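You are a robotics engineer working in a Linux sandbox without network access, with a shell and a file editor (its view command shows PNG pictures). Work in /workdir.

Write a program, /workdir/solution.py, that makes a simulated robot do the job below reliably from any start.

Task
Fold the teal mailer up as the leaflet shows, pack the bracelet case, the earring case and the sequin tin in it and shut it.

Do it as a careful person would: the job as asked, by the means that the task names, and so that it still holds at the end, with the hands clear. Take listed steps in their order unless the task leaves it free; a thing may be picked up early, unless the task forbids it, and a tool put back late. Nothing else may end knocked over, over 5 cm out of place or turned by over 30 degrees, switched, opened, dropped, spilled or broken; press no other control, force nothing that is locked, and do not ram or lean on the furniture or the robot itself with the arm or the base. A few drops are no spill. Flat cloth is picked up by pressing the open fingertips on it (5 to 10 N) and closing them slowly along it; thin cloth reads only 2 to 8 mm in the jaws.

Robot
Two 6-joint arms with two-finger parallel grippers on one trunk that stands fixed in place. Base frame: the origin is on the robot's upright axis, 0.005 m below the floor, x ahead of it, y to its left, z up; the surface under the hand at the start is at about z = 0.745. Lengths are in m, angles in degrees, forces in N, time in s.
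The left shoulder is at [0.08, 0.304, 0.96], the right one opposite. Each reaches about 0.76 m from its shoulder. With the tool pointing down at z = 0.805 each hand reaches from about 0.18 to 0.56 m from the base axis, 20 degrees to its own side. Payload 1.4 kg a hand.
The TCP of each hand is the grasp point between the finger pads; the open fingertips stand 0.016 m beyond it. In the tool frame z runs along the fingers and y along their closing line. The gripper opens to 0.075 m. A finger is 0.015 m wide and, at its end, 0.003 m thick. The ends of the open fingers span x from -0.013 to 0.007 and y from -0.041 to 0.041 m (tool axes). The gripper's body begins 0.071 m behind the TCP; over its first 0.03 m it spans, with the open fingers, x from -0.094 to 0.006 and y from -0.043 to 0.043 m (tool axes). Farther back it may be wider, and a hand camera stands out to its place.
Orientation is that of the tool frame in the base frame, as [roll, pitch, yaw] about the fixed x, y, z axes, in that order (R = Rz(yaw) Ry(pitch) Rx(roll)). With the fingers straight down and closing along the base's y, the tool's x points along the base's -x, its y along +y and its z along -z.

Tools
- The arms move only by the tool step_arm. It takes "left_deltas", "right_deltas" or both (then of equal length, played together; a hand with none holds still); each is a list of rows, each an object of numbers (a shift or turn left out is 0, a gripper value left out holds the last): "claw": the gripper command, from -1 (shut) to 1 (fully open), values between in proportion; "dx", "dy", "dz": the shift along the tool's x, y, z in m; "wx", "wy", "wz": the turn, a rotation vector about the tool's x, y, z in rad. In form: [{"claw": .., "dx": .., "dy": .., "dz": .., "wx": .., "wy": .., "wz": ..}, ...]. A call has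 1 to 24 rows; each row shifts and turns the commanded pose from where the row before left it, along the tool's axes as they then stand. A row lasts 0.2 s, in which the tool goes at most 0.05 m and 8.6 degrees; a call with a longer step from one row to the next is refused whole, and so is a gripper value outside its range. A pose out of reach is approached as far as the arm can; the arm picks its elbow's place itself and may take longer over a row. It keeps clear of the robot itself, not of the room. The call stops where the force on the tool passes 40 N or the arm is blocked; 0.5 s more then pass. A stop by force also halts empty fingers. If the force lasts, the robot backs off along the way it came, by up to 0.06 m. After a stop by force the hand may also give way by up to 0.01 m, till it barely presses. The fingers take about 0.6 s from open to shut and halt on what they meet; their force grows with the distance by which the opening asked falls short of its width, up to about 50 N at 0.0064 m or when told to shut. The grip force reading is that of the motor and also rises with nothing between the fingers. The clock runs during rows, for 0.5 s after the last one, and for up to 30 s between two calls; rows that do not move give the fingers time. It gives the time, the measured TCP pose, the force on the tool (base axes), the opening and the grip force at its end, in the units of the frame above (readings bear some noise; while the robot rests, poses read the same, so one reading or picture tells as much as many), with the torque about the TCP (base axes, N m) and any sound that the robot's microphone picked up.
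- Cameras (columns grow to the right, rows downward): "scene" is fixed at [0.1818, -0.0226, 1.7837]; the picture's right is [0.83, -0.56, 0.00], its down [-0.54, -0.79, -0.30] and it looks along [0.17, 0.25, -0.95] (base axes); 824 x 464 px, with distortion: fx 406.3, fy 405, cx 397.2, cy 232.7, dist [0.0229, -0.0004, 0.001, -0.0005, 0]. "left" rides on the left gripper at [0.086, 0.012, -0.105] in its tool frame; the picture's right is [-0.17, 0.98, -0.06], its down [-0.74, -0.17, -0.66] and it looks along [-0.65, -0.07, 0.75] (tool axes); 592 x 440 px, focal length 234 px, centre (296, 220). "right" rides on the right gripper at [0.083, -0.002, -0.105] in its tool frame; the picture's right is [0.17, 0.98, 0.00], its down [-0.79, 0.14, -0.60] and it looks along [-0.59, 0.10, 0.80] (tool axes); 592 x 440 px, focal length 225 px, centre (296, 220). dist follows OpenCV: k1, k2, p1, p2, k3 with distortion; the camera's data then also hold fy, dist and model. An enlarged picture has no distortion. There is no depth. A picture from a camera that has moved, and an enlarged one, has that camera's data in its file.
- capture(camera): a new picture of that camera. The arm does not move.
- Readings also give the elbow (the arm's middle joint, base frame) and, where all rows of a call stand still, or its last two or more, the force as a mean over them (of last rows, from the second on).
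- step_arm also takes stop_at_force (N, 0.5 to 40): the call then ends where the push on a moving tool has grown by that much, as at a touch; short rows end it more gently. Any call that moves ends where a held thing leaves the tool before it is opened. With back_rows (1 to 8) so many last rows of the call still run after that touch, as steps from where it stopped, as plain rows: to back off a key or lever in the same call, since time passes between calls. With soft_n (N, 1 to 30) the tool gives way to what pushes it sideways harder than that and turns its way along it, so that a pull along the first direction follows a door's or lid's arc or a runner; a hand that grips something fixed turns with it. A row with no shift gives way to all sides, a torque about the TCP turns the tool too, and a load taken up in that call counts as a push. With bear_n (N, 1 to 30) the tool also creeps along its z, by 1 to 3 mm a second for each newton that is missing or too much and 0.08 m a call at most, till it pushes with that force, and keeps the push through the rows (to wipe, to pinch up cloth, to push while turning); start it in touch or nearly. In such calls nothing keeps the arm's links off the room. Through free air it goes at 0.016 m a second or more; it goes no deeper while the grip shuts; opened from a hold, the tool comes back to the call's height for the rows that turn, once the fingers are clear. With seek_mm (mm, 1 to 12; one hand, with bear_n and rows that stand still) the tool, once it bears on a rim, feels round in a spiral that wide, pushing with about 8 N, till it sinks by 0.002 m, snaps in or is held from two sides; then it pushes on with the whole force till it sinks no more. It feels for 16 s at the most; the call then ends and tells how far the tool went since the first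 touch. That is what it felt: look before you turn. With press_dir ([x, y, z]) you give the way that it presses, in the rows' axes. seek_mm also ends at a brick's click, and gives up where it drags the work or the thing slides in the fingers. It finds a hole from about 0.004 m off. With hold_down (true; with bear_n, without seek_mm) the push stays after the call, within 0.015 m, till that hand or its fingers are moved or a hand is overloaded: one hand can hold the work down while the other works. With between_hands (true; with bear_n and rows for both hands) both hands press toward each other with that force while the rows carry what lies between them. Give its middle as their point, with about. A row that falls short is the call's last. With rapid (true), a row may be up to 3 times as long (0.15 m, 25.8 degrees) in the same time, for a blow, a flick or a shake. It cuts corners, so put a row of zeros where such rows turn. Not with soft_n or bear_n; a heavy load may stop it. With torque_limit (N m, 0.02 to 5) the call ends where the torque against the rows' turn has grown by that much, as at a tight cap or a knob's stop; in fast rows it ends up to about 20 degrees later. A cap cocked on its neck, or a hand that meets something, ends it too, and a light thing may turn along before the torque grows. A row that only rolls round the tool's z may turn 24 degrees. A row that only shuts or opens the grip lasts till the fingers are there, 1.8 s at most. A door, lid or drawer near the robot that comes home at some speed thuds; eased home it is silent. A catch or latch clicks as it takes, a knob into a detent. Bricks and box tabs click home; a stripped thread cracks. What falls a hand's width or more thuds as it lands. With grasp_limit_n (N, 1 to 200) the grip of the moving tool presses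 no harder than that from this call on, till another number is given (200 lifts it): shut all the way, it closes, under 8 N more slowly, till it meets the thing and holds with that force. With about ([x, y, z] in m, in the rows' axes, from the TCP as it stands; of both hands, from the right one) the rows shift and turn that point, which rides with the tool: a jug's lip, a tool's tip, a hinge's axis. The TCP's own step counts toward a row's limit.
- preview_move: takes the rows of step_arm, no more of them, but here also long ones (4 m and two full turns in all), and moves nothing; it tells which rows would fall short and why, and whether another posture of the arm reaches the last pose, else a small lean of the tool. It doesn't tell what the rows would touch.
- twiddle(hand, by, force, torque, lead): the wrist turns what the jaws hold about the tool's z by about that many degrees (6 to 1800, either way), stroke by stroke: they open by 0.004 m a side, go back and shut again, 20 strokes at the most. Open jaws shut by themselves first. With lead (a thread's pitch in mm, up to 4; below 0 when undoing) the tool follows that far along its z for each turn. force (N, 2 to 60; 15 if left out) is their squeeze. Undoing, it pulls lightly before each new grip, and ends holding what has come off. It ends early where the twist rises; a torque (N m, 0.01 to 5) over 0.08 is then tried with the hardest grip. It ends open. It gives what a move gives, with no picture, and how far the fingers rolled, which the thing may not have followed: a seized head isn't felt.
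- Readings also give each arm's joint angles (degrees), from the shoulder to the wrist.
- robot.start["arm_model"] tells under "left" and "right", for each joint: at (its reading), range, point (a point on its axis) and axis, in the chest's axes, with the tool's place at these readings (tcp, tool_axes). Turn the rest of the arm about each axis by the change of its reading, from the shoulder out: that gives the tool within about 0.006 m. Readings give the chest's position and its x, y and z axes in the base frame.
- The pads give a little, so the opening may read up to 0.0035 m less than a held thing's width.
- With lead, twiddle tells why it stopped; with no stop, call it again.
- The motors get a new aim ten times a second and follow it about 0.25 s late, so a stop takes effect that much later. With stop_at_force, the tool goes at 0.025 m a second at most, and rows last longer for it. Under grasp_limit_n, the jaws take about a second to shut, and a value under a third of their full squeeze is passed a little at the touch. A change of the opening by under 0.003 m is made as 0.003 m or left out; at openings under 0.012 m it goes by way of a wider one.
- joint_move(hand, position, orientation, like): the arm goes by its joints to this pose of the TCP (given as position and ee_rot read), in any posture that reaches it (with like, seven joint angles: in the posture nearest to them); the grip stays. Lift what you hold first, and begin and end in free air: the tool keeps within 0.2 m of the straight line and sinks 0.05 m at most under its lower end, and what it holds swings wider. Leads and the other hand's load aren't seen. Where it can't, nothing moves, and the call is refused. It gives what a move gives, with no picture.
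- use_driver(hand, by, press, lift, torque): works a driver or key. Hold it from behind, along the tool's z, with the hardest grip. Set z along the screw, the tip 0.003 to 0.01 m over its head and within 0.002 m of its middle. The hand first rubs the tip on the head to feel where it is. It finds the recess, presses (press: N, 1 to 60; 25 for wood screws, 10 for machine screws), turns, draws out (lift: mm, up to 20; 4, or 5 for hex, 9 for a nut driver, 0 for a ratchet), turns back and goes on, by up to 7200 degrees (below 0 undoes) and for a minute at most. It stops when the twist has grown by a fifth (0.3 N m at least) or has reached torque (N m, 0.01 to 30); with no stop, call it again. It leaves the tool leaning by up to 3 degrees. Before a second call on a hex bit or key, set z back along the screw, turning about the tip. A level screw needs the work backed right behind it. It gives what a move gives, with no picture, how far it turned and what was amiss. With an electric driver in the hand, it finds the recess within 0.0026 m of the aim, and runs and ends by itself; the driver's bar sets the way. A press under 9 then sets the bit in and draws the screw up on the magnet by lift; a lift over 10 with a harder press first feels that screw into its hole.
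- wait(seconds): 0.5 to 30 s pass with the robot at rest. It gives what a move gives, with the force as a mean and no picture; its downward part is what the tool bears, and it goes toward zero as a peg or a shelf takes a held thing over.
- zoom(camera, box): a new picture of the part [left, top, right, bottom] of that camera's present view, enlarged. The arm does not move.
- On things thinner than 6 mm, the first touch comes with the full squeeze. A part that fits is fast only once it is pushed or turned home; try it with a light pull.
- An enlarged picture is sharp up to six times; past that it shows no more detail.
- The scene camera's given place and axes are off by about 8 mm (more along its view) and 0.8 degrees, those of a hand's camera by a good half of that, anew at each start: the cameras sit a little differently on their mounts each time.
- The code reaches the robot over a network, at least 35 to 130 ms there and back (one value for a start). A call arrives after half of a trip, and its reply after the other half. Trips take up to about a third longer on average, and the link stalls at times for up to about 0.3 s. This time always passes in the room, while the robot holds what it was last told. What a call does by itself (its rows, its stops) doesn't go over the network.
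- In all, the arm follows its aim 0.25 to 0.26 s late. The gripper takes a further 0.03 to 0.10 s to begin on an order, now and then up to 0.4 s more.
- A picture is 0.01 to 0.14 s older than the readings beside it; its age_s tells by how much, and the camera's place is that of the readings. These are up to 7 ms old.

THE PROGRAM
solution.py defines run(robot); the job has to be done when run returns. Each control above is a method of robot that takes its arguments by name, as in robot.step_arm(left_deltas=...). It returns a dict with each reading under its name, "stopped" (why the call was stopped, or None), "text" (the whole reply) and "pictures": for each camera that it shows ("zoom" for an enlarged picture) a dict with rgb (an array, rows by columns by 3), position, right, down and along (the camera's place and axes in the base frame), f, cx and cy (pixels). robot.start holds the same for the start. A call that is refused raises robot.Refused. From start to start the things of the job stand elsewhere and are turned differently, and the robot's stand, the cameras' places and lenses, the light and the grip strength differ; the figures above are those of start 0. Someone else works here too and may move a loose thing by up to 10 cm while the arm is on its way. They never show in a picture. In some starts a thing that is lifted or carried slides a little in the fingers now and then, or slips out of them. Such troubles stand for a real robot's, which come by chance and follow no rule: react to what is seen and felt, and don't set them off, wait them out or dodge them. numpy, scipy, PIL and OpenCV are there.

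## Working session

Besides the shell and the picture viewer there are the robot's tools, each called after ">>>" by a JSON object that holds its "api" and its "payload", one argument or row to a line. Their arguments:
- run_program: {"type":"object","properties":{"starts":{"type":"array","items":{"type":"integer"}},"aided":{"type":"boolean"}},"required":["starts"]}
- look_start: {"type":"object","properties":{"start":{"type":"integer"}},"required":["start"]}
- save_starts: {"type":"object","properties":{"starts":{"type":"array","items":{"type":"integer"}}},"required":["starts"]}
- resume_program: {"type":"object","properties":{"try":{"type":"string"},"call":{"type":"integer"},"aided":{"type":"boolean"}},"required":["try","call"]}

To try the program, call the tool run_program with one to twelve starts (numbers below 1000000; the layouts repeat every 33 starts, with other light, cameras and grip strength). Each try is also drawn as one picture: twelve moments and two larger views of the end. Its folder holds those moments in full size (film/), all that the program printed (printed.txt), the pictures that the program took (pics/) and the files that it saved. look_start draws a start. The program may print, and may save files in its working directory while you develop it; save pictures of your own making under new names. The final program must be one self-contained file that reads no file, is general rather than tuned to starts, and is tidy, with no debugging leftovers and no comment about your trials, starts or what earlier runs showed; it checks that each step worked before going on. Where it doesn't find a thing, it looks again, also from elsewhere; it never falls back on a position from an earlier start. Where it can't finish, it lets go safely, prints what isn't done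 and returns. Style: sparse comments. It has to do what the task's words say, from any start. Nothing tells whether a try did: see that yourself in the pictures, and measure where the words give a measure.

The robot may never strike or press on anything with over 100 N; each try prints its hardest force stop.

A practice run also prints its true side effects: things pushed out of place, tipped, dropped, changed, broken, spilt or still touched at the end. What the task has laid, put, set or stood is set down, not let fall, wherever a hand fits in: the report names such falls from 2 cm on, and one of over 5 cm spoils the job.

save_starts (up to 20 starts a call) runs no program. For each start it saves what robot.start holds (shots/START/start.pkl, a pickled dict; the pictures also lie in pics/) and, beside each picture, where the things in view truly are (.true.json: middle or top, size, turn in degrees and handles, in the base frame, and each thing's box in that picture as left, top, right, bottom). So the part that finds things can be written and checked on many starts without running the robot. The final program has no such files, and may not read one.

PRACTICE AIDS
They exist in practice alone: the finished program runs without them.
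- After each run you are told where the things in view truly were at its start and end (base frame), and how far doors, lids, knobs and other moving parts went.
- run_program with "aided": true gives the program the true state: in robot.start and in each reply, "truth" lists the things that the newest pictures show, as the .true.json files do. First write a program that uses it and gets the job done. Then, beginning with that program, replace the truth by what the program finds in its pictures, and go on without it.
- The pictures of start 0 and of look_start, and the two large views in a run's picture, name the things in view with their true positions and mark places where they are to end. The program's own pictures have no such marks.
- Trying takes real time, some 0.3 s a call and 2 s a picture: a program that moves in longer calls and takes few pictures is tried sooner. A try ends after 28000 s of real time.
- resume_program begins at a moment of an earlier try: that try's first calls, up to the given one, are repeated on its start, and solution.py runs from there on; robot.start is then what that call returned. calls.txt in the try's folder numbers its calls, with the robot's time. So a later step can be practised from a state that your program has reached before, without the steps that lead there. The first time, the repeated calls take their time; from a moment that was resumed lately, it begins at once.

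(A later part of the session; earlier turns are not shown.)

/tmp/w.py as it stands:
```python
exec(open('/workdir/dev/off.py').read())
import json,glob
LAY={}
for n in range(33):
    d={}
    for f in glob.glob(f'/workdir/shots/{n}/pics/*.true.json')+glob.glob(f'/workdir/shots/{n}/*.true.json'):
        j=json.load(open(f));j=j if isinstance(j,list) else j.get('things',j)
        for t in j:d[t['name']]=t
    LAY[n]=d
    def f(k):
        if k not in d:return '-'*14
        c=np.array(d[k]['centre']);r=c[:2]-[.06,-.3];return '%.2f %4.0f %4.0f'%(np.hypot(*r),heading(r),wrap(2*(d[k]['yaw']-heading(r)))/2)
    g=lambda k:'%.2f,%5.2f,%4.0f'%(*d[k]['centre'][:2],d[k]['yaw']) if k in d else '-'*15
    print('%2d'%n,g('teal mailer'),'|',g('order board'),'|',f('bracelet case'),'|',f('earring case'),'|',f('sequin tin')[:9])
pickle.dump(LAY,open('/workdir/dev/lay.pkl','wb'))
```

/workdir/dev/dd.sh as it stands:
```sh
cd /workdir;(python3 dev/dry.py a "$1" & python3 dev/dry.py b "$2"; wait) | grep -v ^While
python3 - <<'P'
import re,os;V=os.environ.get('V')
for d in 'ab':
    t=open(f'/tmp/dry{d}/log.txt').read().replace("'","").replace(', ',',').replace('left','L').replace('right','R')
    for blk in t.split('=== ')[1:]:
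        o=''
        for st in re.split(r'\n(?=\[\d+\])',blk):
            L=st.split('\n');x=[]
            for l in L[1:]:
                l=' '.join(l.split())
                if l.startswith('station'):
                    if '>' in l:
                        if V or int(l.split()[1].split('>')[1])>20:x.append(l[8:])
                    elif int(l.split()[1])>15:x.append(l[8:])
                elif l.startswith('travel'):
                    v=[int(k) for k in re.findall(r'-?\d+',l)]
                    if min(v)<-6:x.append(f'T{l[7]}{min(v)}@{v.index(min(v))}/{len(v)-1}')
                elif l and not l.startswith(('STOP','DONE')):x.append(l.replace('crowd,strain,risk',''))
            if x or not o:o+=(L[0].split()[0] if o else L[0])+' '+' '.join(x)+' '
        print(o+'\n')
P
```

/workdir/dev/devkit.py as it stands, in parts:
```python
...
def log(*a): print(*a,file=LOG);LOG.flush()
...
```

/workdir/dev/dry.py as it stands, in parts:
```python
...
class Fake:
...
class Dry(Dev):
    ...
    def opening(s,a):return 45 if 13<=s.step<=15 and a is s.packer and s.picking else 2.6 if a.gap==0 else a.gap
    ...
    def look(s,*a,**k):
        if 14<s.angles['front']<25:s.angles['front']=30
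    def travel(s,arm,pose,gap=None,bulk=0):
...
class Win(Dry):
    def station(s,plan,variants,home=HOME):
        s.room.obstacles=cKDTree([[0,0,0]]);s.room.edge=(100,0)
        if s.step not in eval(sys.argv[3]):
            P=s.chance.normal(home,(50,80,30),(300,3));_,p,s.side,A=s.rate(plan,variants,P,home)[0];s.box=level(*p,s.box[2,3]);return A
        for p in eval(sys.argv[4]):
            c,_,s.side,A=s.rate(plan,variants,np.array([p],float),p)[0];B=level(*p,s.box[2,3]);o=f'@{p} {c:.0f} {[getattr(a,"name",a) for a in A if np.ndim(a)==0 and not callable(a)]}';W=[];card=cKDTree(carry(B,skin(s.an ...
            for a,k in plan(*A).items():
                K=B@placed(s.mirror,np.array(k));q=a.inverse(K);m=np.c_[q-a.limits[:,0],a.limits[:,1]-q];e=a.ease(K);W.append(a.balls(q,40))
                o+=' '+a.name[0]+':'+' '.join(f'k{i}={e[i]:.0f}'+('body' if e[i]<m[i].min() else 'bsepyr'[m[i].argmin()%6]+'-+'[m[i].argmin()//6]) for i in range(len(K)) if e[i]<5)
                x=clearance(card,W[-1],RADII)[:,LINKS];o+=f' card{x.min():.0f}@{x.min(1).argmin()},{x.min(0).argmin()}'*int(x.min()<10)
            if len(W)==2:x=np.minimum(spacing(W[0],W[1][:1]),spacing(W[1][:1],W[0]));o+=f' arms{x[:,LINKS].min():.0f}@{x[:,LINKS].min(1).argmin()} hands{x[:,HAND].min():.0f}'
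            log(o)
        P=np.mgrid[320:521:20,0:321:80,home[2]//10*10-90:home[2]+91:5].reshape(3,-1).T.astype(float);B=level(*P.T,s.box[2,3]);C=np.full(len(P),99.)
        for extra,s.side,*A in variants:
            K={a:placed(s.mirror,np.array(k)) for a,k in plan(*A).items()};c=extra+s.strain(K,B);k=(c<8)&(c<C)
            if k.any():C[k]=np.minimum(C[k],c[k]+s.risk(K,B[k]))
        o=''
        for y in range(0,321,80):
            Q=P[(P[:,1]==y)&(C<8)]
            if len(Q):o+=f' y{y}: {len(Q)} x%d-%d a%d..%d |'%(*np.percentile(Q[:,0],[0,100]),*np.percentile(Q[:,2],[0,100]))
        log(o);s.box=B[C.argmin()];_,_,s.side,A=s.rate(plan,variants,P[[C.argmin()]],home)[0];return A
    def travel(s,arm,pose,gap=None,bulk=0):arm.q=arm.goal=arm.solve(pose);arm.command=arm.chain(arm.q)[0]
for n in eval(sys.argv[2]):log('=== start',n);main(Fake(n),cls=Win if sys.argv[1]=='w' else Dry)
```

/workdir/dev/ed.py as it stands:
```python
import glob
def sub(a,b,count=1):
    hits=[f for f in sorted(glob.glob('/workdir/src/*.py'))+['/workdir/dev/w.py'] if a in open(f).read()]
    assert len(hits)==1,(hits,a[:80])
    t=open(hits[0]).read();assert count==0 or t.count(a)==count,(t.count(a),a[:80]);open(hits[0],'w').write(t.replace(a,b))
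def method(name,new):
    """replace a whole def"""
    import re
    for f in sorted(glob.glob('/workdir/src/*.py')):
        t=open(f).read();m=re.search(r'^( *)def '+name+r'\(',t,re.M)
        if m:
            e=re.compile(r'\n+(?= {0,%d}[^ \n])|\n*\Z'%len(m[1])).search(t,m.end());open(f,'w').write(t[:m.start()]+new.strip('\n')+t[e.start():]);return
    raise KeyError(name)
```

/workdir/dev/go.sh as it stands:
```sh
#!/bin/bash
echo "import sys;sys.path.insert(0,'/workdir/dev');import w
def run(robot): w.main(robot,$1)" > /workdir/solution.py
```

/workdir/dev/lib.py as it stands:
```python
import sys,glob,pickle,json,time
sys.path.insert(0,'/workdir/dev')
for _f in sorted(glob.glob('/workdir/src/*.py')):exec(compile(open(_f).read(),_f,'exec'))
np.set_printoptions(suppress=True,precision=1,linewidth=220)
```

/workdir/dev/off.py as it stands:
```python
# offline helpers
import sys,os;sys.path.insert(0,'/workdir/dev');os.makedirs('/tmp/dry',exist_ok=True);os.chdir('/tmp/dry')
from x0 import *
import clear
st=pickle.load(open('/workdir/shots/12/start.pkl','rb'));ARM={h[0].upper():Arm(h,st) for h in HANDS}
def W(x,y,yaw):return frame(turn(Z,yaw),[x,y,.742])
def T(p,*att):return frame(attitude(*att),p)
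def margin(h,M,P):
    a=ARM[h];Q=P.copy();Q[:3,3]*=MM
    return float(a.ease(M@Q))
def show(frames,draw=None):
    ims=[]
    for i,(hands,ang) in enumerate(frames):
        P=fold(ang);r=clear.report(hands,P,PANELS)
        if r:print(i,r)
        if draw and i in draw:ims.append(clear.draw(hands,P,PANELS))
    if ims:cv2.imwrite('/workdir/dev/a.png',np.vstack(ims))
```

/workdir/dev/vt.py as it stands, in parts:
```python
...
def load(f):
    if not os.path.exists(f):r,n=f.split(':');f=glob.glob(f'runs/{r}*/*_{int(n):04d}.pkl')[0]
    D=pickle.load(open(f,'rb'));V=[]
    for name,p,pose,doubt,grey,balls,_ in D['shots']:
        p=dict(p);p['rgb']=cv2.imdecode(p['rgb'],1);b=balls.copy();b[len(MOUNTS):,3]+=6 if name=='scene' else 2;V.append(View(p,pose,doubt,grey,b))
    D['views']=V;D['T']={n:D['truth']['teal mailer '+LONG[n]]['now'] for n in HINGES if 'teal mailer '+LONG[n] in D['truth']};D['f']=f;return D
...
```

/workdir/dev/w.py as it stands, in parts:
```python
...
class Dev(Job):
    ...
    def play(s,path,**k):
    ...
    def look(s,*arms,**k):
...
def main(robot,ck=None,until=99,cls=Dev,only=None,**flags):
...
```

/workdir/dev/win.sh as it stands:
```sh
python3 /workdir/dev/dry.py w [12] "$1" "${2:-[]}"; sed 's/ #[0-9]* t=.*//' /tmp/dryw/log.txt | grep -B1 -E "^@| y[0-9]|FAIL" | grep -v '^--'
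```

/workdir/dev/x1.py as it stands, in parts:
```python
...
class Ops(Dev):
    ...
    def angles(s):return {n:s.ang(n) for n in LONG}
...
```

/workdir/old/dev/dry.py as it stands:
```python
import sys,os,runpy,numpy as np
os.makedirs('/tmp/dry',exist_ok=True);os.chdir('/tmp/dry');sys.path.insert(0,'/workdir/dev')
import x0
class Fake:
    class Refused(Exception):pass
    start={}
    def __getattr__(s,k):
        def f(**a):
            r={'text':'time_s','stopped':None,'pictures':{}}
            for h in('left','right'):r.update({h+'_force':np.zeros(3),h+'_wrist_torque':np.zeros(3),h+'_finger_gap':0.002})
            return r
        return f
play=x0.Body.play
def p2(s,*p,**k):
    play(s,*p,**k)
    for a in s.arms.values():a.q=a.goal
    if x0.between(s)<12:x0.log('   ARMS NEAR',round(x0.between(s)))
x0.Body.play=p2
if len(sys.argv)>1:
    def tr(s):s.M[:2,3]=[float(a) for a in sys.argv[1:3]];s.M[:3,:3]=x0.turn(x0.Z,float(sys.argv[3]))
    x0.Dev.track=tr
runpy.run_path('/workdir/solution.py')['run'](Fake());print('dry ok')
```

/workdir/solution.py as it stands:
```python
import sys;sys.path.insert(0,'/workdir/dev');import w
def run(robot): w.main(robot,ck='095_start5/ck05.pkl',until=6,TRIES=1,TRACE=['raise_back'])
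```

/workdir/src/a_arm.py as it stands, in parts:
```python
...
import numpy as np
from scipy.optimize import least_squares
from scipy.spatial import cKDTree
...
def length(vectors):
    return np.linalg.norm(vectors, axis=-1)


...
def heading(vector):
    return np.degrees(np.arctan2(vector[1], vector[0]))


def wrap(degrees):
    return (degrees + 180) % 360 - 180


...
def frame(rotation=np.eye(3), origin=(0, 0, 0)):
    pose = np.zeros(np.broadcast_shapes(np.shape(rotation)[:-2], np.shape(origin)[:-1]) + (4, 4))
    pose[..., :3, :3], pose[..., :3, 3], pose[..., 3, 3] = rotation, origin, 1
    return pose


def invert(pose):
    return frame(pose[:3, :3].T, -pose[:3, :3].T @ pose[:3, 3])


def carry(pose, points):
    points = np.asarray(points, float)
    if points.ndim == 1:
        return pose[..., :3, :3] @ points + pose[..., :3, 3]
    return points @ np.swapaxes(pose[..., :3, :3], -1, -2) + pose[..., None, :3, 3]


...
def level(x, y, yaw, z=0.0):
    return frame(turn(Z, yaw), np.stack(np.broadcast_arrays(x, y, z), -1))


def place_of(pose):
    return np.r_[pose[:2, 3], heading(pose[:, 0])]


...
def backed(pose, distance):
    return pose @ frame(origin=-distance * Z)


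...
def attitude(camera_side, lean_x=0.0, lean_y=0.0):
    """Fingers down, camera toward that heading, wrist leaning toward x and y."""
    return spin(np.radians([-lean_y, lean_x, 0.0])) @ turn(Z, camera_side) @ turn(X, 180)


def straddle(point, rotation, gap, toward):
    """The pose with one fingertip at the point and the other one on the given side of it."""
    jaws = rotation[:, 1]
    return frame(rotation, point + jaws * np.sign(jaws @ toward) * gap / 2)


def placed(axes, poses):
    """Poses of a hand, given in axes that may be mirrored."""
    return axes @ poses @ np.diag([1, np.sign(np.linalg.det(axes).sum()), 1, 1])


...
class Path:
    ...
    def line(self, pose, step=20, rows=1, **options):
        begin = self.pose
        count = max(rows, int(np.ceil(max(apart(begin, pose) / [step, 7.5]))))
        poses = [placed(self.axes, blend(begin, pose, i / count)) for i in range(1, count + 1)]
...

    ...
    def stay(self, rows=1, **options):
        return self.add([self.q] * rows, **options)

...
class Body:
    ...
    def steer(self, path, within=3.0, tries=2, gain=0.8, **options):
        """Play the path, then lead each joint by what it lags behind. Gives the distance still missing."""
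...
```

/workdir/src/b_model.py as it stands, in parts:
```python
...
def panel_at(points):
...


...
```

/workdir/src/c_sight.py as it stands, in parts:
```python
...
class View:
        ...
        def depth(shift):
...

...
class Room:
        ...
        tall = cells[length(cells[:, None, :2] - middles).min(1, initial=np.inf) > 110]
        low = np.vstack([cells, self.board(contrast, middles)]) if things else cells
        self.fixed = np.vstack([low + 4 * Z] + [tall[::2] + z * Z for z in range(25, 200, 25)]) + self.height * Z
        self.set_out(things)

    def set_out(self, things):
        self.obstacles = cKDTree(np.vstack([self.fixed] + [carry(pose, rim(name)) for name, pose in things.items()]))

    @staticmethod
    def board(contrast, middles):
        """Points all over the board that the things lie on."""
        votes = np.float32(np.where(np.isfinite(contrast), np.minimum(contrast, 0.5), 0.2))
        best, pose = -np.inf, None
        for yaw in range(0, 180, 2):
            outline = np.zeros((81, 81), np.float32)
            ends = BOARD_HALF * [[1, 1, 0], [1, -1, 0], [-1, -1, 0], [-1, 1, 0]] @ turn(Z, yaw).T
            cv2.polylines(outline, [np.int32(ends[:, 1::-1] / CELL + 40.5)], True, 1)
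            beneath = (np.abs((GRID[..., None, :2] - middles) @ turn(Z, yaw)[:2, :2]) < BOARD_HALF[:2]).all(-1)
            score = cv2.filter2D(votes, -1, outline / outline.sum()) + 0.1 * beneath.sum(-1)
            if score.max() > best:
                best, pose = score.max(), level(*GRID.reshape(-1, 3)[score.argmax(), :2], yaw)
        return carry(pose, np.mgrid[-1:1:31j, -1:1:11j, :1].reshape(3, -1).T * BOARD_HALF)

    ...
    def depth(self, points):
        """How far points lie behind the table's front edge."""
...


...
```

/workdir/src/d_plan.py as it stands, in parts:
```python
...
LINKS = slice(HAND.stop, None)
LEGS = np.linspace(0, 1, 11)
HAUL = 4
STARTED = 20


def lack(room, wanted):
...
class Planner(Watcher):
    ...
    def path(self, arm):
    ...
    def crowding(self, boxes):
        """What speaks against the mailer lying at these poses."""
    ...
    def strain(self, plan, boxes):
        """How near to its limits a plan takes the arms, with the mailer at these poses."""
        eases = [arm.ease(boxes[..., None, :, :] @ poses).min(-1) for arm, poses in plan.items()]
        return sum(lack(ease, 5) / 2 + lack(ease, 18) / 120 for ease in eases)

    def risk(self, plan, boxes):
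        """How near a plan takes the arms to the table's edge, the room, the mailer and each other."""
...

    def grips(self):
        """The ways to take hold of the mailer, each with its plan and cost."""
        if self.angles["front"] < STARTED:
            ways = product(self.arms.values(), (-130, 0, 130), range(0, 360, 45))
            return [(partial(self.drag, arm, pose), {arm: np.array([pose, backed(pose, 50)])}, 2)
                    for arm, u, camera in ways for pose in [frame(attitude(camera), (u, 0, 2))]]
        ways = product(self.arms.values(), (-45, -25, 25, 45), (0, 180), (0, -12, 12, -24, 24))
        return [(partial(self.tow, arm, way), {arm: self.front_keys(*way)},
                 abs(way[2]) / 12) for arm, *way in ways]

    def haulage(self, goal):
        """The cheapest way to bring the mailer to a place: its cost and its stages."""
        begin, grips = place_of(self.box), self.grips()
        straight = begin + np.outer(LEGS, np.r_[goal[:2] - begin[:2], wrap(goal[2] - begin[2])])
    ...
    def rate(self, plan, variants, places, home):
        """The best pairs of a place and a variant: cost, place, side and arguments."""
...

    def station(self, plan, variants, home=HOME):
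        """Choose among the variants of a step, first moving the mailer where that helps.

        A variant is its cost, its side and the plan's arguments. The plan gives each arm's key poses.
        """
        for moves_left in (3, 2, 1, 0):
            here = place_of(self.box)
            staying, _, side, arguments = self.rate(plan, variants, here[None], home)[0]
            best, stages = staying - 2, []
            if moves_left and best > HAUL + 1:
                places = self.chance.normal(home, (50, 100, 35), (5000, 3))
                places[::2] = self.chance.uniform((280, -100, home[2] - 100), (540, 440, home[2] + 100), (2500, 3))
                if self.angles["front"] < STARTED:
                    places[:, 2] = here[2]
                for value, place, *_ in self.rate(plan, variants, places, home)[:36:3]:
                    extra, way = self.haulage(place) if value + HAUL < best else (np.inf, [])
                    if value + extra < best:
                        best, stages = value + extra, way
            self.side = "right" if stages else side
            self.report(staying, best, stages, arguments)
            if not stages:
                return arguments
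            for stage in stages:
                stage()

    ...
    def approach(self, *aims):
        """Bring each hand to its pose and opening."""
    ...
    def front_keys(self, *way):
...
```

View /workdir/dev/a.png

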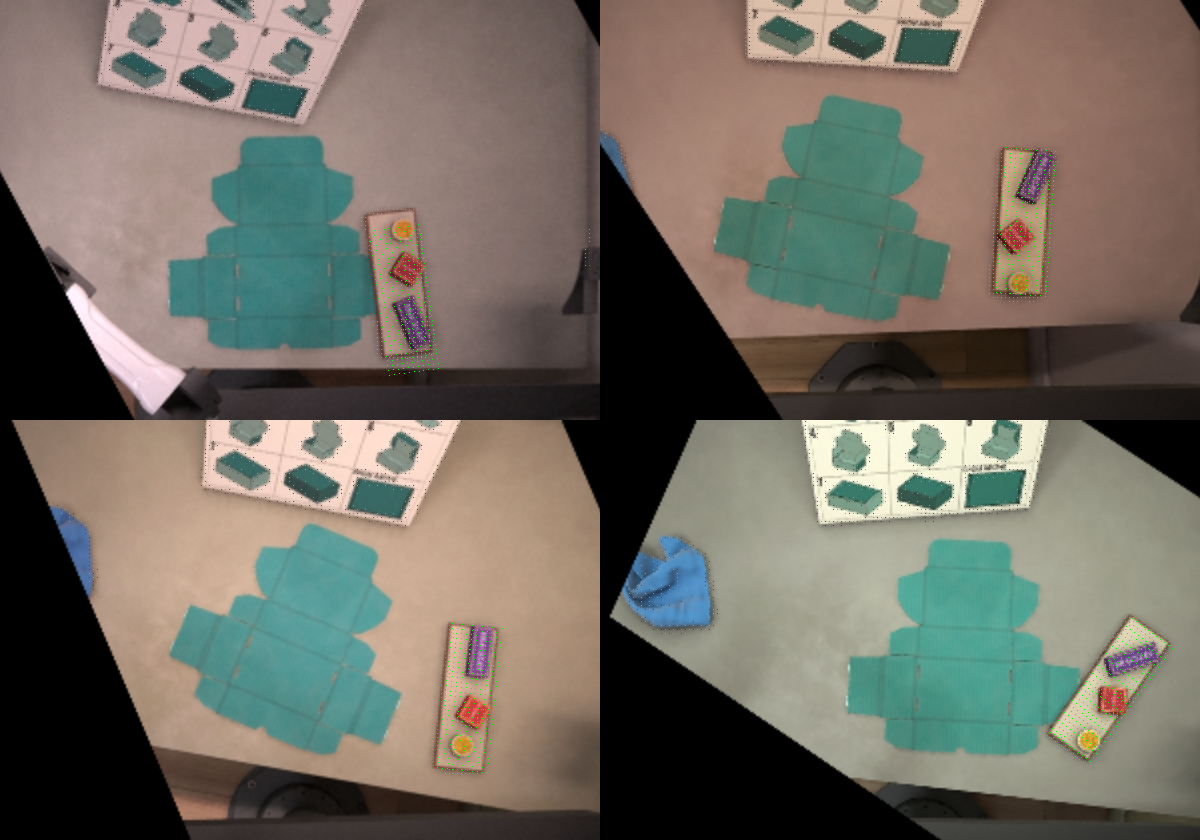

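```bash
cd /workdir && python3 - <<'E'
import sys;sys.path.insert(0,'dev')
exec(open('dev/lib.py').read())
L=pickle.load(open('dev/lay.pkl','rb'))
print(L[1]['order board'])
for n in range(33):
    T=L[n];t=T['teal mailer'];b=T.get('order board')
    if not b:continue
    M=level(*np.array(t['centre'][:2])*1e3,t['yaw']);B=level(*np.array(b['centre'][:2])*1e3,b['yaw'])
    P=carry(invert(M)@B,np.mgrid[-50:51:2,-145:146:2,:1].reshape(3,-1).T);k=panel_at(P)>=0
    d=cKDTree(EDGE).query(P)[0].min()
    if d<25:print(n,'overlap cm2',k.sum()*4/100,'gap',round(d),'min u',P[k,0].min().round() if k.any() else '',b['foot_top_z'],t['foot_top_z'],b['tilt'],t['tilt'],place_of(M).round(),place_of(invert(M)@B).round())
for f in ('0033','0054'):
    d=pickle.load(open(f'runs/095_start1/look_{f}.pkl','rb'));print(d['truth']['order board'])
import glob
d=pickle.load(open(sorted(glob.glob('runs/095_start1/look_*'))[-1],'rb'));print(d['truth']['order board'],d['truth']['teal mailer']['centre'])
E
```

```text
{'name': 'order board', 'centre': [0.367, -0.101, 0.748], 'size': [0.1, 0.29, 0.009], 'yaw': 96.0, 'tilt': 0, 'foot_top_z': [0.743, 0.753], 'box': [50, 89, 215, 265]}
1 overlap cm2 63.32 gap 0 min u 170.0 [0.743, 0.753] [0.743, 0.746] 0 0 [364. 125. -90.] [ 226.    3. -174.]
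2 overlap cm2 0.0 gap 21 min u  [0.746, 0.755] [0.746, 0.749] 0 0 [ 468.  107. -176.] [118. 387.  31.]
6 overlap cm2 59.84 gap 0 min u 168.0 [0.746, 0.757] [0.746, 0.749] 1 0 [ 407.   87. -100.] [233.  18. 169.]
9 overlap cm2 20.16 gap 0 min u 181.0 [0.742, 0.752] [0.742, 0.745] 0 0 [413. -24. -92.] [288.  20. -32.]
12 overlap cm2 0.0 gap 18 min u  [0.741, 0.75] [0.741, 0.744] 0 0 [400.  95. -98.] [298.  60.   9.]
19 overlap cm2 0.0 gap 5 min u  [0.733, 0.742] [0.733, 0.736] 0 0 [ 329.  140. -123.] [193. 236.  34.]
20 overlap cm2 0.0 gap 17 min u  [0.74, 0.749] [0.74, 0.743] 0 0 [ 462.  245. -101.] [ 313.   24. -159.]
21 overlap cm2 39.56 gap 0 min u 187.0 [0.733, 0.743] [0.733, 0.736] 1 0 [422.  95. -71.] [250.  12. 170.]
25 overlap cm2 0.0 gap 25 min u  [0.747, 0.756] [0.747, 0.75] 0 0 [ 413.  279. -125.] [217. 232.  29.]
27 overlap cm2 0.0 gap 6 min u  [0.733, 0.742] [0.733, 0.736] 0 0 [375.  22. -96.] [344.  33. -30.]
29 overlap cm2 0.0 gap 11 min u  [0.735, 0.744] [0.735, 0.738] 0 0 [358. 162. -54.] [273. -97. -37.]
31 overlap cm2 0.0 gap 9 min u  [0.731, 0.74] [0.731, 0.734] 0 0 [ 403.   79. -108.] [325.  77. -15.]
32 overlap cm2 0.0 gap 14 min u  [0.742, 0.751] [0.742, 0.745] 0 0 [434. -34. -84.] [295. -29. 178.]Traceback (most recent call last):
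  File "<stdin>", line 13, in <module>
KeyError: 'order board'
```

```bash
cd /workdir && python3 - <<'E'
import sys;sys.path.insert(0,'dev')
from ed import *
sub('''    @staticmethod
    def board(contrast, middles):''','''    def board(self, contrast, middles):''')
sub('''np.where(np.isfinite(contrast), np.minimum(contrast, 0.5), 0.2))''','''np.where(np.isfinite(contrast) & (self.depth(GRID) > 12), np.minimum(contrast, 0.5), 0.1))''')
E
cat > /tmp/dbg.py <<'E'
import sys
src=open('/workdir/dev/dry.py').read().rsplit('for n in eval',1)[0];exec(src)
class D2(Dry):
    def haulage(s,goal):
        c,w=super().haulage(goal)
        if s.step in STEPS and s.k<5:
            s.k+=1;B=np.concatenate([g.args[-1] for g in w]);S=np.concatenate([s.strain({g.args[0]:s.front_keys(*g.args[1])},g.args[-1]) for g in w if g.func.__name__=='tow']+[[]])
            print(s.step,place_of(s.box).astype(int),goal.astype(int),int(c),'crowd',s.crowding(B).astype(int),'strain',S.astype(int))
        return c,w
    def station(s,*a):
        s.k=2;return super().station(*a)
    def report(s,st,b,stages,A):
        if s.step in STEPS:print(' report',s.step,int(st),int(b),len(stages))
STEPS=eval(sys.argv[3])
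for n in eval(sys.argv[2]):print('=== start',n);main(Fake(n),cls=D2,until=max(STEPS)+1)
E
(python3 /tmp/dbg.py a "[1,8,19]" "[4]" > /tmp/o1 & python3 /tmp/dbg.py b "[9,26,30]" "[4]" > /tmp/o2; wait); cat /tmp/o1 /tmp/o2 | sed -E 's/ +/ /g' | cut -c1-200
```

```text
=== start 1
4 [353 211 -90] [378 175 3] 588 crowd [0 0 0 0 0 0 0 0 0 0 0] strain [581 360 344 234 91 3 0 0 0 13 139]
4 [353 211 -90] [378 181 3] 588 crowd [0 0 0 0 0 0 0 0 0 0 0] strain [581 360 345 237 94 4 0 0 0 10 125]
4 [353 211 -90] [384 170 3] 587 crowd [0 0 0 0 0 0 0 0 0 0 0] strain [581 470 553 466 254 44 0 0 0 32 192]
 report 4 99 97 0
=== start 8
4 [342 377 -92] [378 175 3] 508 crowd [ 0 46 76 140 149 104 49 4 0 0 0] strain [287 351 129 94 94 94 0 0 0 1 70]
4 [342 377 -92] [378 181 3] 509 crowd [ 0 46 73 139 152 103 49 3 0 0 0] strain [286 349 94 136 94 94 1 0 0 0 38]
4 [342 377 -92] [384 170 3] 506 crowd [ 0 47 82 147 162 122 61 8 1 0 0] strain [287 335 114 94 94 94 0 0 0 2 85]
 report 4 101 99 0
While trying to start the tuck flap: the right hand cannot reach [615.0, 342.0, 781.0].
=== start 19
4 [ 370 278 -115] [374 175 4] 136 crowd [ 0 2 18 24 23 2 2 0 0 0 0 0] strain [ 94 101 94 94 27 0 0 0 0 0 0 0]
4 [ 370 278 -115] [379 182 6] 132 crowd [ 0 1 20 27 18 5 5 0 0 0 0 0] strain [94 95 94 57 11 0 0 0 0 0 0 0]
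4 [ 370 278 -115] [376 192 4] 135 crowd [ 0 2 21 26 27 0 0 0 0 0 0 0] strain [94 97 94 94 20 0 0 0 0 0 0 0]
 report 4 103 101 0
=== start 9
4 [368 158 -92] [378 175 3] 201 crowd [0 0 0 0 0 0 0 0 0 0 0 0] strain [191 115 16 0 0 0 0 0 0 0 0 0]
4 [368 158 -92] [376 190 4] 201 crowd [0 0 0 0 0 0 0 0 0 0 0 0] strain [191 116 16 0 0 0 0 0 0 0 0 0]
4 [368 158 -92] [366 182 5] 201 crowd [0 0 0 0 0 0 0 0 0 0 0 0] strain [191 132 28 0 0 0 0 0 0 0 0 0]
 report 4 100 98 0
While trying to start the tuck flap: the right hand cannot reach [641.0, 124.0, 785.0].
=== start 26
4 [346 217 -90] [378 175 3] 871 crowd [0 0 0 0 0 0 0 0 0 0 0] strain [865 722 817 706 433 130 0 0 0 23 170]
4 [346 217 -90] [378 181 3] 871 crowd [0 0 0 0 0 0 0 0 0 0 0] strain [865 723 820 711 441 137 1 0 0 19 153]
4 [346 217 -90] [384 170 3] 871 crowd [0 0 0 0 0 0 0 0 0 0 0] strain [865 700 770 640 365 86 0 0 0 31 192]
 report 4 99 97 0
=== start 30
4 [324 311 -70] [378 175 3] 154 crowd [0 0 0 0 0 0 0 0 0 0 0 0] strain [144 0 0 0 1 46 0 0 0 0 0 0]
4 [324 311 -70] [378 181 3] 154 crowd [0 0 0 0 0 0 0 0 0 0 0 0] strain [144 0 0 0 1 37 0 0 0 0 0 0]
4 [324 311 -70] [384 170 3] 154 crowd [0 0 0 0 0 0 0 0 0 0 0 0] strain [144 0 0 0 1 59 0 0 0 0 0 0]
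 report 4 98 96 0
```

```bash
cd /workdir && python3 - <<'E'
import sys;sys.path.insert(0,'dev')
from ed import *
sub('''from scipy.optimize import''','''from scipy.ndimage import grey_erosion
from scipy.optimize import''')
sub('''LEGS = np.linspace(0, 1, 11)
HAUL = 4
STARTED = 20
''','''HAUL, NEVER = 4, 1e4
STARTED = 20
STRIDES = 0.2 * length(np.moveaxis(np.indices((3, 3, 3)) - 1, 0, -1) * [0.5, 1, 1])
''')
method('grips','''    def grips(self):
        """The ways to move the mailer, each with its plan, its cost, and whether it can turn it."""
        grips = []
        if self.angles["back"] < 40:
            ways = product(self.arms.values(), (-130, 0, 130), range(0, 360, 45))
            grips += [(partial(self.drag, arm, pose), {arm: np.array([pose, backed(pose, 50)])}, 3, False)
                      for arm, u, camera in ways for pose in [frame(attitude(camera), (u, 0, 2))]]
        if self.angles["front"] >= STARTED:
            ways = product(self.arms.values(), (-40, 40), (0, 180), (0, -12, 12, -24, 24))
            grips += [(partial(self.tow, arm, way), {arm: self.front_keys(*way)}, abs(way[2]) / 12, True)
                      for arm, *way in ways]
        return grips
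''')
method('haulage','''    def haulage(self, yaw):
        """Places for the mailer, the cost of getting to each, and a function that gives the first move there."""
        here, grips = place_of(self.box), self.grips()
        yaw = here[2] + wrap(yaw - here[2])
        spans = [at + step * np.arange(min((low - at) // step, -1), max((high - at) // step, 1) + 1) for at, step, low, high
                 in zip(here, (16, 36, 9), (290, -100, yaw - 70), (540, 440, yaw + 70))]
        places = np.stack(np.meshgrid(*spans, indexing="ij"), -1)
        boxes = level(*np.moveaxis(places, -1, 0), self.box[2, 3])
        strain = np.array([extra + self.strain(plan, boxes) + NEVER * (not turns) * (places[..., 2] != here[2])
                           for _, plan, extra, turns in grips])
        toll = (strain + self.crowding(boxes)) / 6 + np.maximum(strain - 12, 0)
        held, free = np.full(strain.shape, NEVER), NEVER * np.any(places != here, -1)
        for _ in range(36):
            held = np.minimum(grey_erosion(held, structure=-STRIDES[None]) + toll, free + strain + HAUL)
            free = np.minimum(free, held.min(0))

        def first_move(goal):
            route = [np.unravel_index(length(places - goal).argmin(), free.shape)]
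            grip = held[:, *route[0]].argmin()
            costs = np.pad(held[grip], 1, constant_values=np.inf)
            while held[grip][route[-1]] < (free + strain[grip] + HAUL)[route[-1]]:
                near = costs[tuple(slice(i, i + 3) for i in route[-1])] + STRIDES + NEVER * (STRIDES == 0)
                route.append(tuple(np.add(route[-1], np.unravel_index(near.argmin(), near.shape)) - 1))
            if free[route[-1]] > 0:
                return first_move(places[route[-1]])
            return partial(grips[grip][0], np.array([boxes[node] for node in route[::-1]]))

        return places[free > 0], free[free > 0], first_move
''')
method('rate','''    def rate(self, plan, variants, home, places, fares=0):
        """The best pair of a place and a variant: its cost, place, side and arguments."""
        boxes = level(*places.T, self.box[2, 3])
        away = (length(places[:, :2] - home[:2]) / 200) ** 2 + (wrap(places[:, 2] - home[2]) / 40) ** 2
        cost = fares + away + self.crowding(boxes)
        fair = np.argsort(cost)[:1500]
        choices = []
        for extra, self.side, *arguments in variants:
            poses = {arm: placed(self.mirror, np.array(keys)) for arm, keys in plan(*arguments).items()}
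            total = extra + cost[fair] + self.strain(poses, boxes[fair])
            few = np.argsort(total)[:80]
            total = total[few] + self.risk(poses, boxes[fair[few]])
            choices.append((total.min(), places[fair[few[total.argmin()]]], self.side, arguments))
        return min(choices, key=lambda choice: choice[0])
''')
method('station','''    def station(self, plan, variants, home=HOME):
        """Choose among the variants of a step, first moving the mailer where that helps.

        A variant is its cost, its side and the plan's arguments. The plan gives each arm's key poses.
        """
        for moves in range(9):
            staying, _, side, arguments = self.rate(plan, variants, home, place_of(self.box)[None])
            cost = worth = staying - 2 - moves
            if worth > HAUL + 1 and moves < 8:
                *ways, first_move = self.haulage(home[2])
                cost, place, *_ = self.rate(plan, variants, home, *ways)
            self.report(staying, cost, [first_move(place)] if cost < worth else [], arguments)
            if cost >= worth:
                self.side = side
                return arguments
            self.side = "right"
            first_move(place)()
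''')
sub('''        return sum(lack(ease, 5) / 2 + lack(ease, 18) / 120 for ease in eases)''','''        return sum(lack(ease, 5) / 2 + lack(ease, 18) / 120 + 5 * lack(ease, -1) for ease in eases)''')
t=open('dev/dry.py').read()
t=t.replace("s.rate(plan,variants,P,home)[0]","s.rate(plan,variants,home,P)").replace("s.rate(plan,variants,np.array([p],float),p)[0]","s.rate(plan,variants,p,np.array([p],float))").replace("s.rate(plan,variants,P[[C.argmin()]],home)[0]","s.rate(plan,variants,home,P[[C.argmin()]])").replace("s.angles['front']=30","s.angles['front']=25")
open('dev/dry.py','w').write(t)
E
python3 --version; time V=1 bash dev/dd.sh "[1,8]" "[19,26]"
```

```text
Python 3.13.15
start 1  [0] box [364 125 -90] [1] 245>28 L364,233,-90 [4] 366>18 L412,269,-90 378>7 L380,233,-18 [5] 2771>5 R379,161,0 [6] 515>6 R475,160,-54 [7] 367>5 L427,232,-90 [8] 1522>8 L379,196,-54 [9] 943>5 L395,232,-72 [11] 362>6 L363,233,-63 [12] 4874>6 L395,161,-90 [13] grasp l 0,16 [14] grasp l 0,16 [15] grasp l 0,24 [16] 1424>5 L395,89,-72 [17] 8>4 L395,125,-81 

start 8  [0] box [342 377 -92] [4] 370>17 L278,305,-92 [5] 39028>48 L374,413,-92 2252>24 L374,449,-74 4109>14 L357,304,-37 9550>5 R357,160,-1 [6] 431>6 R469,160,-55 [7] 370>5 L437,232,-91 [8] 1843>8 L373,196,-55 [9] 901>5 L389,232,-73 [11] 365>7 L373,232,-55 [12] 11463>6 L421,196,-82 [13] grasp l 0,20 [14] grasp l 0,16 [15] grasp l 0,20 [16] 497>5 L405,88,-73 

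start 19  [0] box [ 329 140 -123] [1] 14>10 L313,176,-123 [3] 2693>10 L377,176,-123 [4] 373>19 L313,392,-132 [5] 11835>22 L440,391,-59 6207>7 L360,211,3 [7] 14108>6 L376,175,-77 [8] 30>7 L424,140,-50 [9] 364>5 L424,176,-68 [12] 73>6 L424,140,-86 [13] 135>4 L424,104,-86 grasp r 0,16 [14] grasp r 0,16 [15] grasp r 0,20 [16] 80>5 L440,68,-77 [18] 16>5 L392,104,-86 

start 26  [0] box [327 155 -90] [1] 1198>12 L359,191,-90 [4] 365>17 L279,227,-90 [5] 29475>28 L375,407,-90 2544>14 L455,443,-54 6809>7 L342,190,0 [7] 13952>6 L342,155,-71 [9] 340>4 L374,155,-80 [11] 12>5 L390,155,-80 [12] 26>5 L390,155,-89 [13] 11>4 L390,119,-89 grasp r 0,16 [14] grasp r 0,16 [15] grasp r 0,20 [16] 718>5 L390,83,-71 [17] 13>4 L390,119,-80 

real	3m23.976s
user	6m27.938s
sys	0m3.384s
```

```bash
cd /workdir && python3 - <<'E'
import sys;sys.path.insert(0,'dev')
from ed import *
sub('''        away = (length(places[:, :2] - home[:2]) / 200) ** 2 + (wrap(places[:, 2] - home[2]) / 40) ** 2
''','''        askew = np.abs(wrap(places[:, 2] - home[2]))
        away = (length(places[:, :2] - home[:2]) / 200) ** 2 + (askew / 40) ** 2 + lack(-askew, -55) / 10
''')
sub("grip = held[:, *route[0]].argmin()","grip = held.argmin(0)[route[0]]")
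E
bash dev/go.sh "until=7,STOP=False"
```

```text
(no output)
```

>>> {"api": "run_program", "payload": {
  "starts": [1,5],
  "aided": true
}}

```text
start 1: the program ran to its end; ended at 312 s after 201 calls; force stops 0; side effects: none; picture: runs/097_start1/film.png
truly, at the start (base frame, m): teal mailer middle [0.364, 0.125, 0.744], turned -90.0 degrees; bracelet case middle [0.287, -0.121, 0.761], turned -158.0 degrees; teal mailer inside top [0.368, 0.125, 0.746], turned -90.0 degrees; earring case middle [0.392, -0.113, 0.761], turned 57.0 degrees; sequin tin middle [0.469, -0.104, 0.761], turned 154.0 degrees; teal mailer front wall middle [0.272, 0.126, 0.744], turned to 0.0 degrees (shut 90.0, open 0.0); teal mailer left front ear middle [0.273, 0.248, 0.744], turned to -0.0 degrees (shut 90.0, open 0.0); teal mailer left outer wall middle [0.365, 0.255, 0.744], turned to -0.0 degrees (shut 90.0, open 0.0); teal mailer right front ear middle [0.272, 0.003, 0.744], turned to -0.0 degrees (shut 90.0, open 0.0); order board middle [0.367, -0.101, 0.748], turned 96.0 degrees; teal mailer left wall top middle [0.365, 0.29, 0.744], turned to 0.0 degrees (shut 90.0, open 0.0); teal mailer back wall middle [0.457, 0.125, 0.744], turned to -0.0 degrees (shut 90.0, open 0.0); teal mailer right inner wall middle [0.363, -0.074, 0.744], turned to -0.0 degrees (shut 90.0, open 0.0); teal mailer right outer wall middle [0.364, -0.005, 0.744], turned to 0.0 degrees (shut 90.0, open 0.0); teal mailer right wall top middle [0.364, -0.04, 0.744], turned to -0.0 degrees (shut 90.0, open 0.0); teal mailer left back ear middle [0.456, 0.247, 0.744], turned to 0.0 degrees (shut 90.0, open 0.0)
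truly, at the end (base frame, m): teal mailer middle [0.397, 0.322, 0.744], turned -99.0 degrees; bracelet case middle [0.29, 0.046, 0.761], turned -149.0 degrees; teal mailer inside top [0.401, 0.322, 0.746], turned -99.0 degrees; earring case middle [0.406, 0.074, 0.761], turned 74.0 degrees; sequin tin middle [0.467, 0.092, 0.761], turned 163.0 degrees; teal mailer right inner wall middle [0.366, 0.126, 0.744], turned to 0.3 degrees (shut 90.0, open 0.0); teal mailer right wall top middle [0.371, 0.159, 0.744], turned to -0.3 degrees (shut 90.0, open 0.0); order board middle [0.366, 0.079, 0.748], turned 105.0 degrees; teal mailer right outer wall middle [0.377, 0.194, 0.744], turned to 0.0 degrees (shut 90.0, open 0.0); teal mailer right front ear middle [0.29, 0.215, 0.756], turned to 0.0 degrees (shut 90.0, open 0.0); teal mailer right back ear middle [0.468, 0.187, 0.744], turned to 0.2 degrees (shut 90.0, open 0.0); teal mailer right lid wing middle [0.563, 0.184, 0.744], turned to 0.0 degrees (shut 90.0, open 0.0); teal mailer front wall middle [0.308, 0.336, 0.757], turned to 23.8 degrees (shut 90.0, open 0.0); teal mailer back wall middle [0.489, 0.308, 0.744], turned to -0.0 degrees (shut 90.0, open 0.0); teal mailer lid middle [0.579, 0.294, 0.744], turned to 0.0 degrees (shut 90.0, open 0.0); teal mailer left outer wall middle [0.417, 0.451, 0.744], turned to 0.0 degrees (shut 90.0, open 0.0)
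truly, parts that move: teal mailer front wall turns from 90 (shut) to 0 (open) degrees: 0 at the start, 0 to 23.9 on the way, 23.8 at the end; teal mailer left front ear turns from 90 (shut) to 0 (open) degrees: -0 at the start, -0 to -0 on the way, 0 at the end; teal mailer left outer wall turns from 90 (shut) to 0 (open) degrees: -0 at the start, -0 to -0 on the way, 0 at the end; teal mailer right front ear turns from 90 (shut) to 0 (open) degrees: -0 at the start, -0 to -0 on the way, 0 at the end; teal mailer left wall top turns from 90 (shut) to 0 (open) degrees: 0 at the start, 0 to 0.4 on the way, 0.4 at the end; teal mailer back wall turns from 90 (shut) to 0 (open) degrees: -0 at the start, -0 to -0 on the way, -0 at the end; teal mailer right inner wall turns from 90 (shut) to 0 (open) degrees: -0 at the start, -0.2 to 0.5 on the way, 0.3 at the end; teal mailer right outer wall turns from 90 (shut) to 0 (open) degrees: 0 at the start, 0 to 0.1 on the way, 0 at the end

start 5: the program ran to its end; ended at 462 s after 253 calls; force stops 1, the hardest at 40 N; side effects: none; picture: runs/097_start5/film.png
truly, at the start (base frame, m): teal mailer middle [0.438, 0.118, 0.737], turned -114.0 degrees; bracelet case middle [0.47, -0.264, 0.753], turned 171.0 degrees; teal mailer inside top [0.442, 0.116, 0.739], turned -114.0 degrees; earring case middle [0.352, -0.247, 0.753], turned -33.0 degrees; sequin tin middle [0.288, -0.221, 0.753], turned 109.0 degrees; order board middle [0.381, -0.24, 0.74], turned -98.0 degrees; teal mailer right front ear middle [0.304, 0.044, 0.737], turned to -0.0 degrees (shut 90.0, open 0.0); teal mailer right inner wall middle [0.356, -0.064, 0.737], turned to 0.0 degrees (shut 90.0, open 0.0); teal mailer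 front wall middle [0.353, 0.156, 0.737], turned to 0.0 degrees (shut 90.0, open 0.0); teal mailer right outer wall middle [0.384, -0.001, 0.737], turned to 0.0 degrees (shut 90.0, open 0.0); teal mailer right wall top middle [0.37, -0.032, 0.737], turned to 0.0 degrees (shut 90.0, open 0.0); teal mailer right back ear middle [0.471, -0.032, 0.737], turned to 0.0 degrees (shut 90.0, open 0.0); teal mailer left front ear middle [0.405, 0.267, 0.737], turned to -0.0 degrees (shut 90.0, open 0.0); teal mailer back wall middle [0.523, 0.079, 0.737], turned to -0.0 degrees (shut 90.0, open 0.0); teal mailer right lid wing middle [0.561, -0.059, 0.737], turned to 0.0 degrees (shut 90.0, open 0.0); teal mailer left outer wall middle [0.492, 0.236, 0.737], turned to 0.0 degrees (shut 90.0, open 0.0)
truly, at the end (base frame, m): teal mailer middle [0.485, 0.126, 0.737], turned -58.0 degrees; bracelet case middle [0.47, -0.264, 0.753], turned 171.0 degrees; teal mailer inside top [0.489, 0.128, 0.739], turned -58.0 degrees; earring case middle [0.352, -0.247, 0.753], turned -33.0 degrees; sequin tin middle [0.288, -0.221, 0.753], turned 109.0 degrees; order board middle [0.381, -0.24, 0.74], turned -98.0 degrees; teal mailer left inner wall middle [0.381, 0.293, 0.748], turned to 19.0 degrees (shut 90.0, open 0.0); teal mailer left lid wing middle [0.5, 0.265, 0.858], turned to -0.0 degrees (shut 90.0, open 0.0); teal mailer left wall top middle [0.398, 0.265, 0.737], turned to 0.5 degrees (shut 90.0, open 0.0); teal mailer left back ear middle [0.489, 0.268, 0.766], turned to -31.1 degrees (shut 90.0, open 0.0); teal mailer left outer wall middle [0.416, 0.236, 0.737], turned to -0.0 degrees (shut 90.0, open 0.0); teal mailer left front ear middle [0.36, 0.189, 0.767], turned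 to -24.9 degrees (shut 90.0, open 0.0)
truly, parts that move: teal mailer right front ear turns from 90 (shut) to 0 (open) degrees: -0 at the start, -48.3 to -0 on the way, -24.9 at the end; teal mailer right inner wall turns from 90 (shut) to 0 (open) degrees: 0 at the start, 0 to 18.4 on the way, 18.3 at the end; teal mailer front wall turns from 90 (shut) to 0 (open) degrees: 0 at the start, 0 to 154.4 on the way, 90.5 at the end; teal mailer right outer wall turns from 90 (shut) to 0 (open) degrees: 0 at the start, 0 to 0.7 on the way, 0 at the end; teal mailer right wall top turns from 90 (shut) to 0 (open) degrees: 0 at the start, 0 to 0.3 on the way, 0.2 at the end; teal mailer right back ear turns from 90 (shut) to 0 (open) degrees: 0 at the start, -69.3 to 0 on the way, -30.5 at the end; teal mailer left front ear turns from 90 (shut) to 0 (open) degrees: -0 at the start, -48.3 to -0 on the way, -24.9 at the end; teal mailer back wall turns from 90 (shut) to 0 (open) degrees: -0 at the start, -0.1 to 158.5 on the way, 83.6 at the end
While trying to start the front wall: stopped in row 2 (left hand): the force on the tool passed its limit at 40 N (the readings are from after the stop); the commanded pose is now the measured one.
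```

```bash
cd /workdir && for s in 1 5; do sed -E 's/,7[345][0-9]//; s/ +/ /g' runs/097_start$s/log.txt | cut -c1-170 | sed -n "5,$((s==1?26:70))p"; done
```

```text
[1] start the front wall #30 t=46 real=48
 station 137>22 L365,202,-89
 #33 364,125 y-90 |371,0.84 e-0,-1,-0
 #39 365,173 y-90 |356,0.85 e-3,-3,-1
 station 21>12 L363,217,-89
 #42 365,173 y-90 |365,0.85 e0,-2,-1
 #48 365,197 y-91 |358,0.85 e-2,-3,0
 station 4 r l,90,-35,45
 #51 365,197 y-91 |428,0.83 e1,-1,0
 #60 376,196 y-93 |423,0.85 e1,-1,-0
 station 5 r l,90,-35,45
 #63 376,196 y-93 |424,0.84 e-0,-0,0
 #72 389,196 y-96 |412,0.83 e2,-1,-0
 station 7 r l,90,-35,45
 #75 389,196 y-96 |419,0.85 e0,-0,-0
 #84 399,195 y-98 |418,0.84 e1,-2,-0
 station 17>13 L381,236,-97
 #87 399,195 y-98 |381,0.86 e-1,-4,-0 B-4 L+4
 #93 388,222 y-97 |359,0.85 e-3,-4,0 Rfe-4
 station 5 r l,90,35,45
 #96 388,222 y-97 |481,0.88 e2,-1,0
 #105 402,219 y-100 F=19 |422,0.81 e2,-0,0
[1] start the front wall #30 t=49 real=50
 station 12 r l,90,35,38
 #33 438,118 y-114 |484,0.89 e3,-1,-0
 #39 !! stopped in row 2 (left hand): the force on the tool passed its limit at 40 N (the readings are from after the stop); the commanded pose is now the measured one
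 TROUBLE Trouble('stopped in row 2 (left hand): the force on the tool passed its limit at 40 N (the readings are from after the stop); the commanded pose is now the measu
 #46 448,113 y-114 |352,0.83 e-0,-0,0
 station 24>15 L406,232,-111
 #49 448,113 y-114 |411,0.92 e0,-2,0
 #55 432,215 y-109 |446,0.93 e-1,-3,0
 station 8 r l,-90,-35,38
 #59 432,215 y-109 |486,0.93 e2,-2,-0
 #68 445,211 y-110 |471,0.93 e0,-3,-0
 station 8 r l,-90,35,38
 #71 445,211 y-110 |451,0.91 e1,-1,-0
 #80 458,206 y-109 F=15 |411,0.86 e1,-1,-0
 station 8 r l,-90,-35,38
 #83 458,206 y-109 F=15 |425,0.83 e1,-1,-0 Lbe-4
 #92 462,204 y-109 F=25 |436,0.86 e-0,-2,-0 Lbe-4
[2] start the left wall #92 t=164 real=177
 station 0 l l,-90,0,52
 #95 462,204 y-109 F=25 |434,0.82 e-4,1,-0
 #101 !! stopped in row 18 (left hand): the held thing left the tool; the commanded pose is now the measured one
 #106 462,203 y-109 F=25 Li=19 |429,0.85 e-3,0,-0
[3] start the right wall #106 t=185 real=201
 station 0 r l,-90,0,52
 #109 462,203 y-109 F=25 |424,0.84 e-1,1,-0
 #115 !! stopped in row 18 (left hand): the held thing left the tool; the commanded pose is now the measured one
 #120 466,213 y-110 F=25 Ri=18 |415,0.83 e2,1,0
[4] start the tuck flap #120 t=207 real=226
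 station 827>7 L373,221,-18
 #123 466,213 y-110 F=25 Li=19 Ri=18 |502,0.87 e0,-0,0
 #133 395,234 y-19 F=24 Li=19 Ri=18 |440,0.86 e2,1,-0
 station 0 r l,90,25,38
 #136 395,234 y-19 |422,0.84 e-4,2,0
 #145 393,227 y-18 T=15 |427,0.85 e-5,1,-1 Rbe-4
[5] raise the back wall #145 t=257 real=302
 station 2051>5 R375,202,1
 #149 393,227 y-18 F=24 Li=19 |517,0.80 e-1,4,-0
 #157 386,215 y0 F=23 Li=19 T=15 |539,0.82 e2,2,0
 station 1 r l
 #163 386,215 y0 F=23 T=15 |614,0.82 e-4,3,0
 #184 387,216 y0 B=44 F=23 L=1 Lo=1 T=16 |289,0.60 e-4,-0,0 Rfe-4
 #202 !! the right forearm leant on something, up to 9 N
 #203 !! the right forearm leant on something, up to 5 N
 #208 386,217 y2 B=90 F=23 L=-9 Lbe=-34 Li=19 Rbe=-34 T=16 |416,0.65 e3,2,-1 Rbe+9
[6] raise the front wall #208 t=368 real=442
 station 639>6 R455,120,-59
 #211 386,217 y2 B=90 F=23 L=-9 Rbe=-34 Ri=18 |374,0.63 e1,3,-1
 #219 481,124 y-59 B=85 F=23 L=-10 Rbe=-30 Ri=18 |452,0.67 e0,3,-1
 station 1 r r,38
 #226 481,124 y-59 B=85 F=23 L=-10 Lbe=-31 Li=19 T=16 |481,0.67 e1,-1,-0
 #253 485,126 y-58 B=84 F=90 L=-10 Lbe=-31 Lfe=-25 Li=19 Rfe=-25 T=16 |520,0.74 e2,1,-0
DONE #253 t=462 real=564
```

```bash
cd /workdir && cat > dev/x2.py <<'E'
from w import *
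class E(Dev):
    def lift_flap(self, side, flap, places, roll, home=None):
        _, hinge, outward, outline = PANELS.get(flap) or PANELS["right " + flap]
        self.side=side;gap=73;arm=self.left
        def pose(height, lean, inset=11, gap=gap):
            point = (hinge - inset) * outward + 35 * np.cross(Z, outward) + height * Z
            return straddle(point, attitude(heading(outward) + 90, *(-lean * outward[:2])), gap, outward)
        def show(tag):
            P=invert(self.box)@arm.tip();g=self.opening(arm);f=carry(P,[[0,g/2,0],[0,-g/2,0]]);f=f[np.argsort(f@outward)];r=self.reply
            return f'{tag} g{g:.1f} f{r["left_finger_force"]:.0f} B{f[0]@outward:.1f},{f[0,2]:.1f} A{f[1]@outward:.1f},{f[1,2]:.1f} Fz{r["left_force"][2]:.0f} |'
        self.approach((arm, pose(45, -6, 3), gap))
        for lean in (-2.5,0,1.5,3,4.5,6):
            self.steer(self.path(arm).line(pose(14, -6, 3), 10), within=1, tries=4)
            path = self.path(arm).line(pose(6, -6, 3), 3).stay(2, force=-4 * Z)
            self.play(path.line(pose(6, -6), 3, force=-4 * Z - 2 * outward));o=show('sw')
            self.play(self.path(arm).line(pose(2, -2.5), rows=2).line(pose(2,lean),rows=5, force=-26 * Z));o+=show('pr')
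            with suppress(Slipped):self.play(self.path(arm).stay().stay(4,gap=63),grasp_limit_n=13)
            log(lean,o+show('sq'))
            self.play(self.path(arm).stay(2,force=-3*Z).stay(2,gap=gap).line(pose(30, -6, 3),rows=4,relax=True),grasp_limit_n=200)
            self.look(arm)
E
cat > solution.py <<'E'
import sys;sys.path.insert(0,'/workdir/dev');import w,x2
def run(robot): w.main(robot,ck='097_start5/ck01.pkl',until=2,TRIES=1,cls=x2.E)
E
```

```text
(no output)
```

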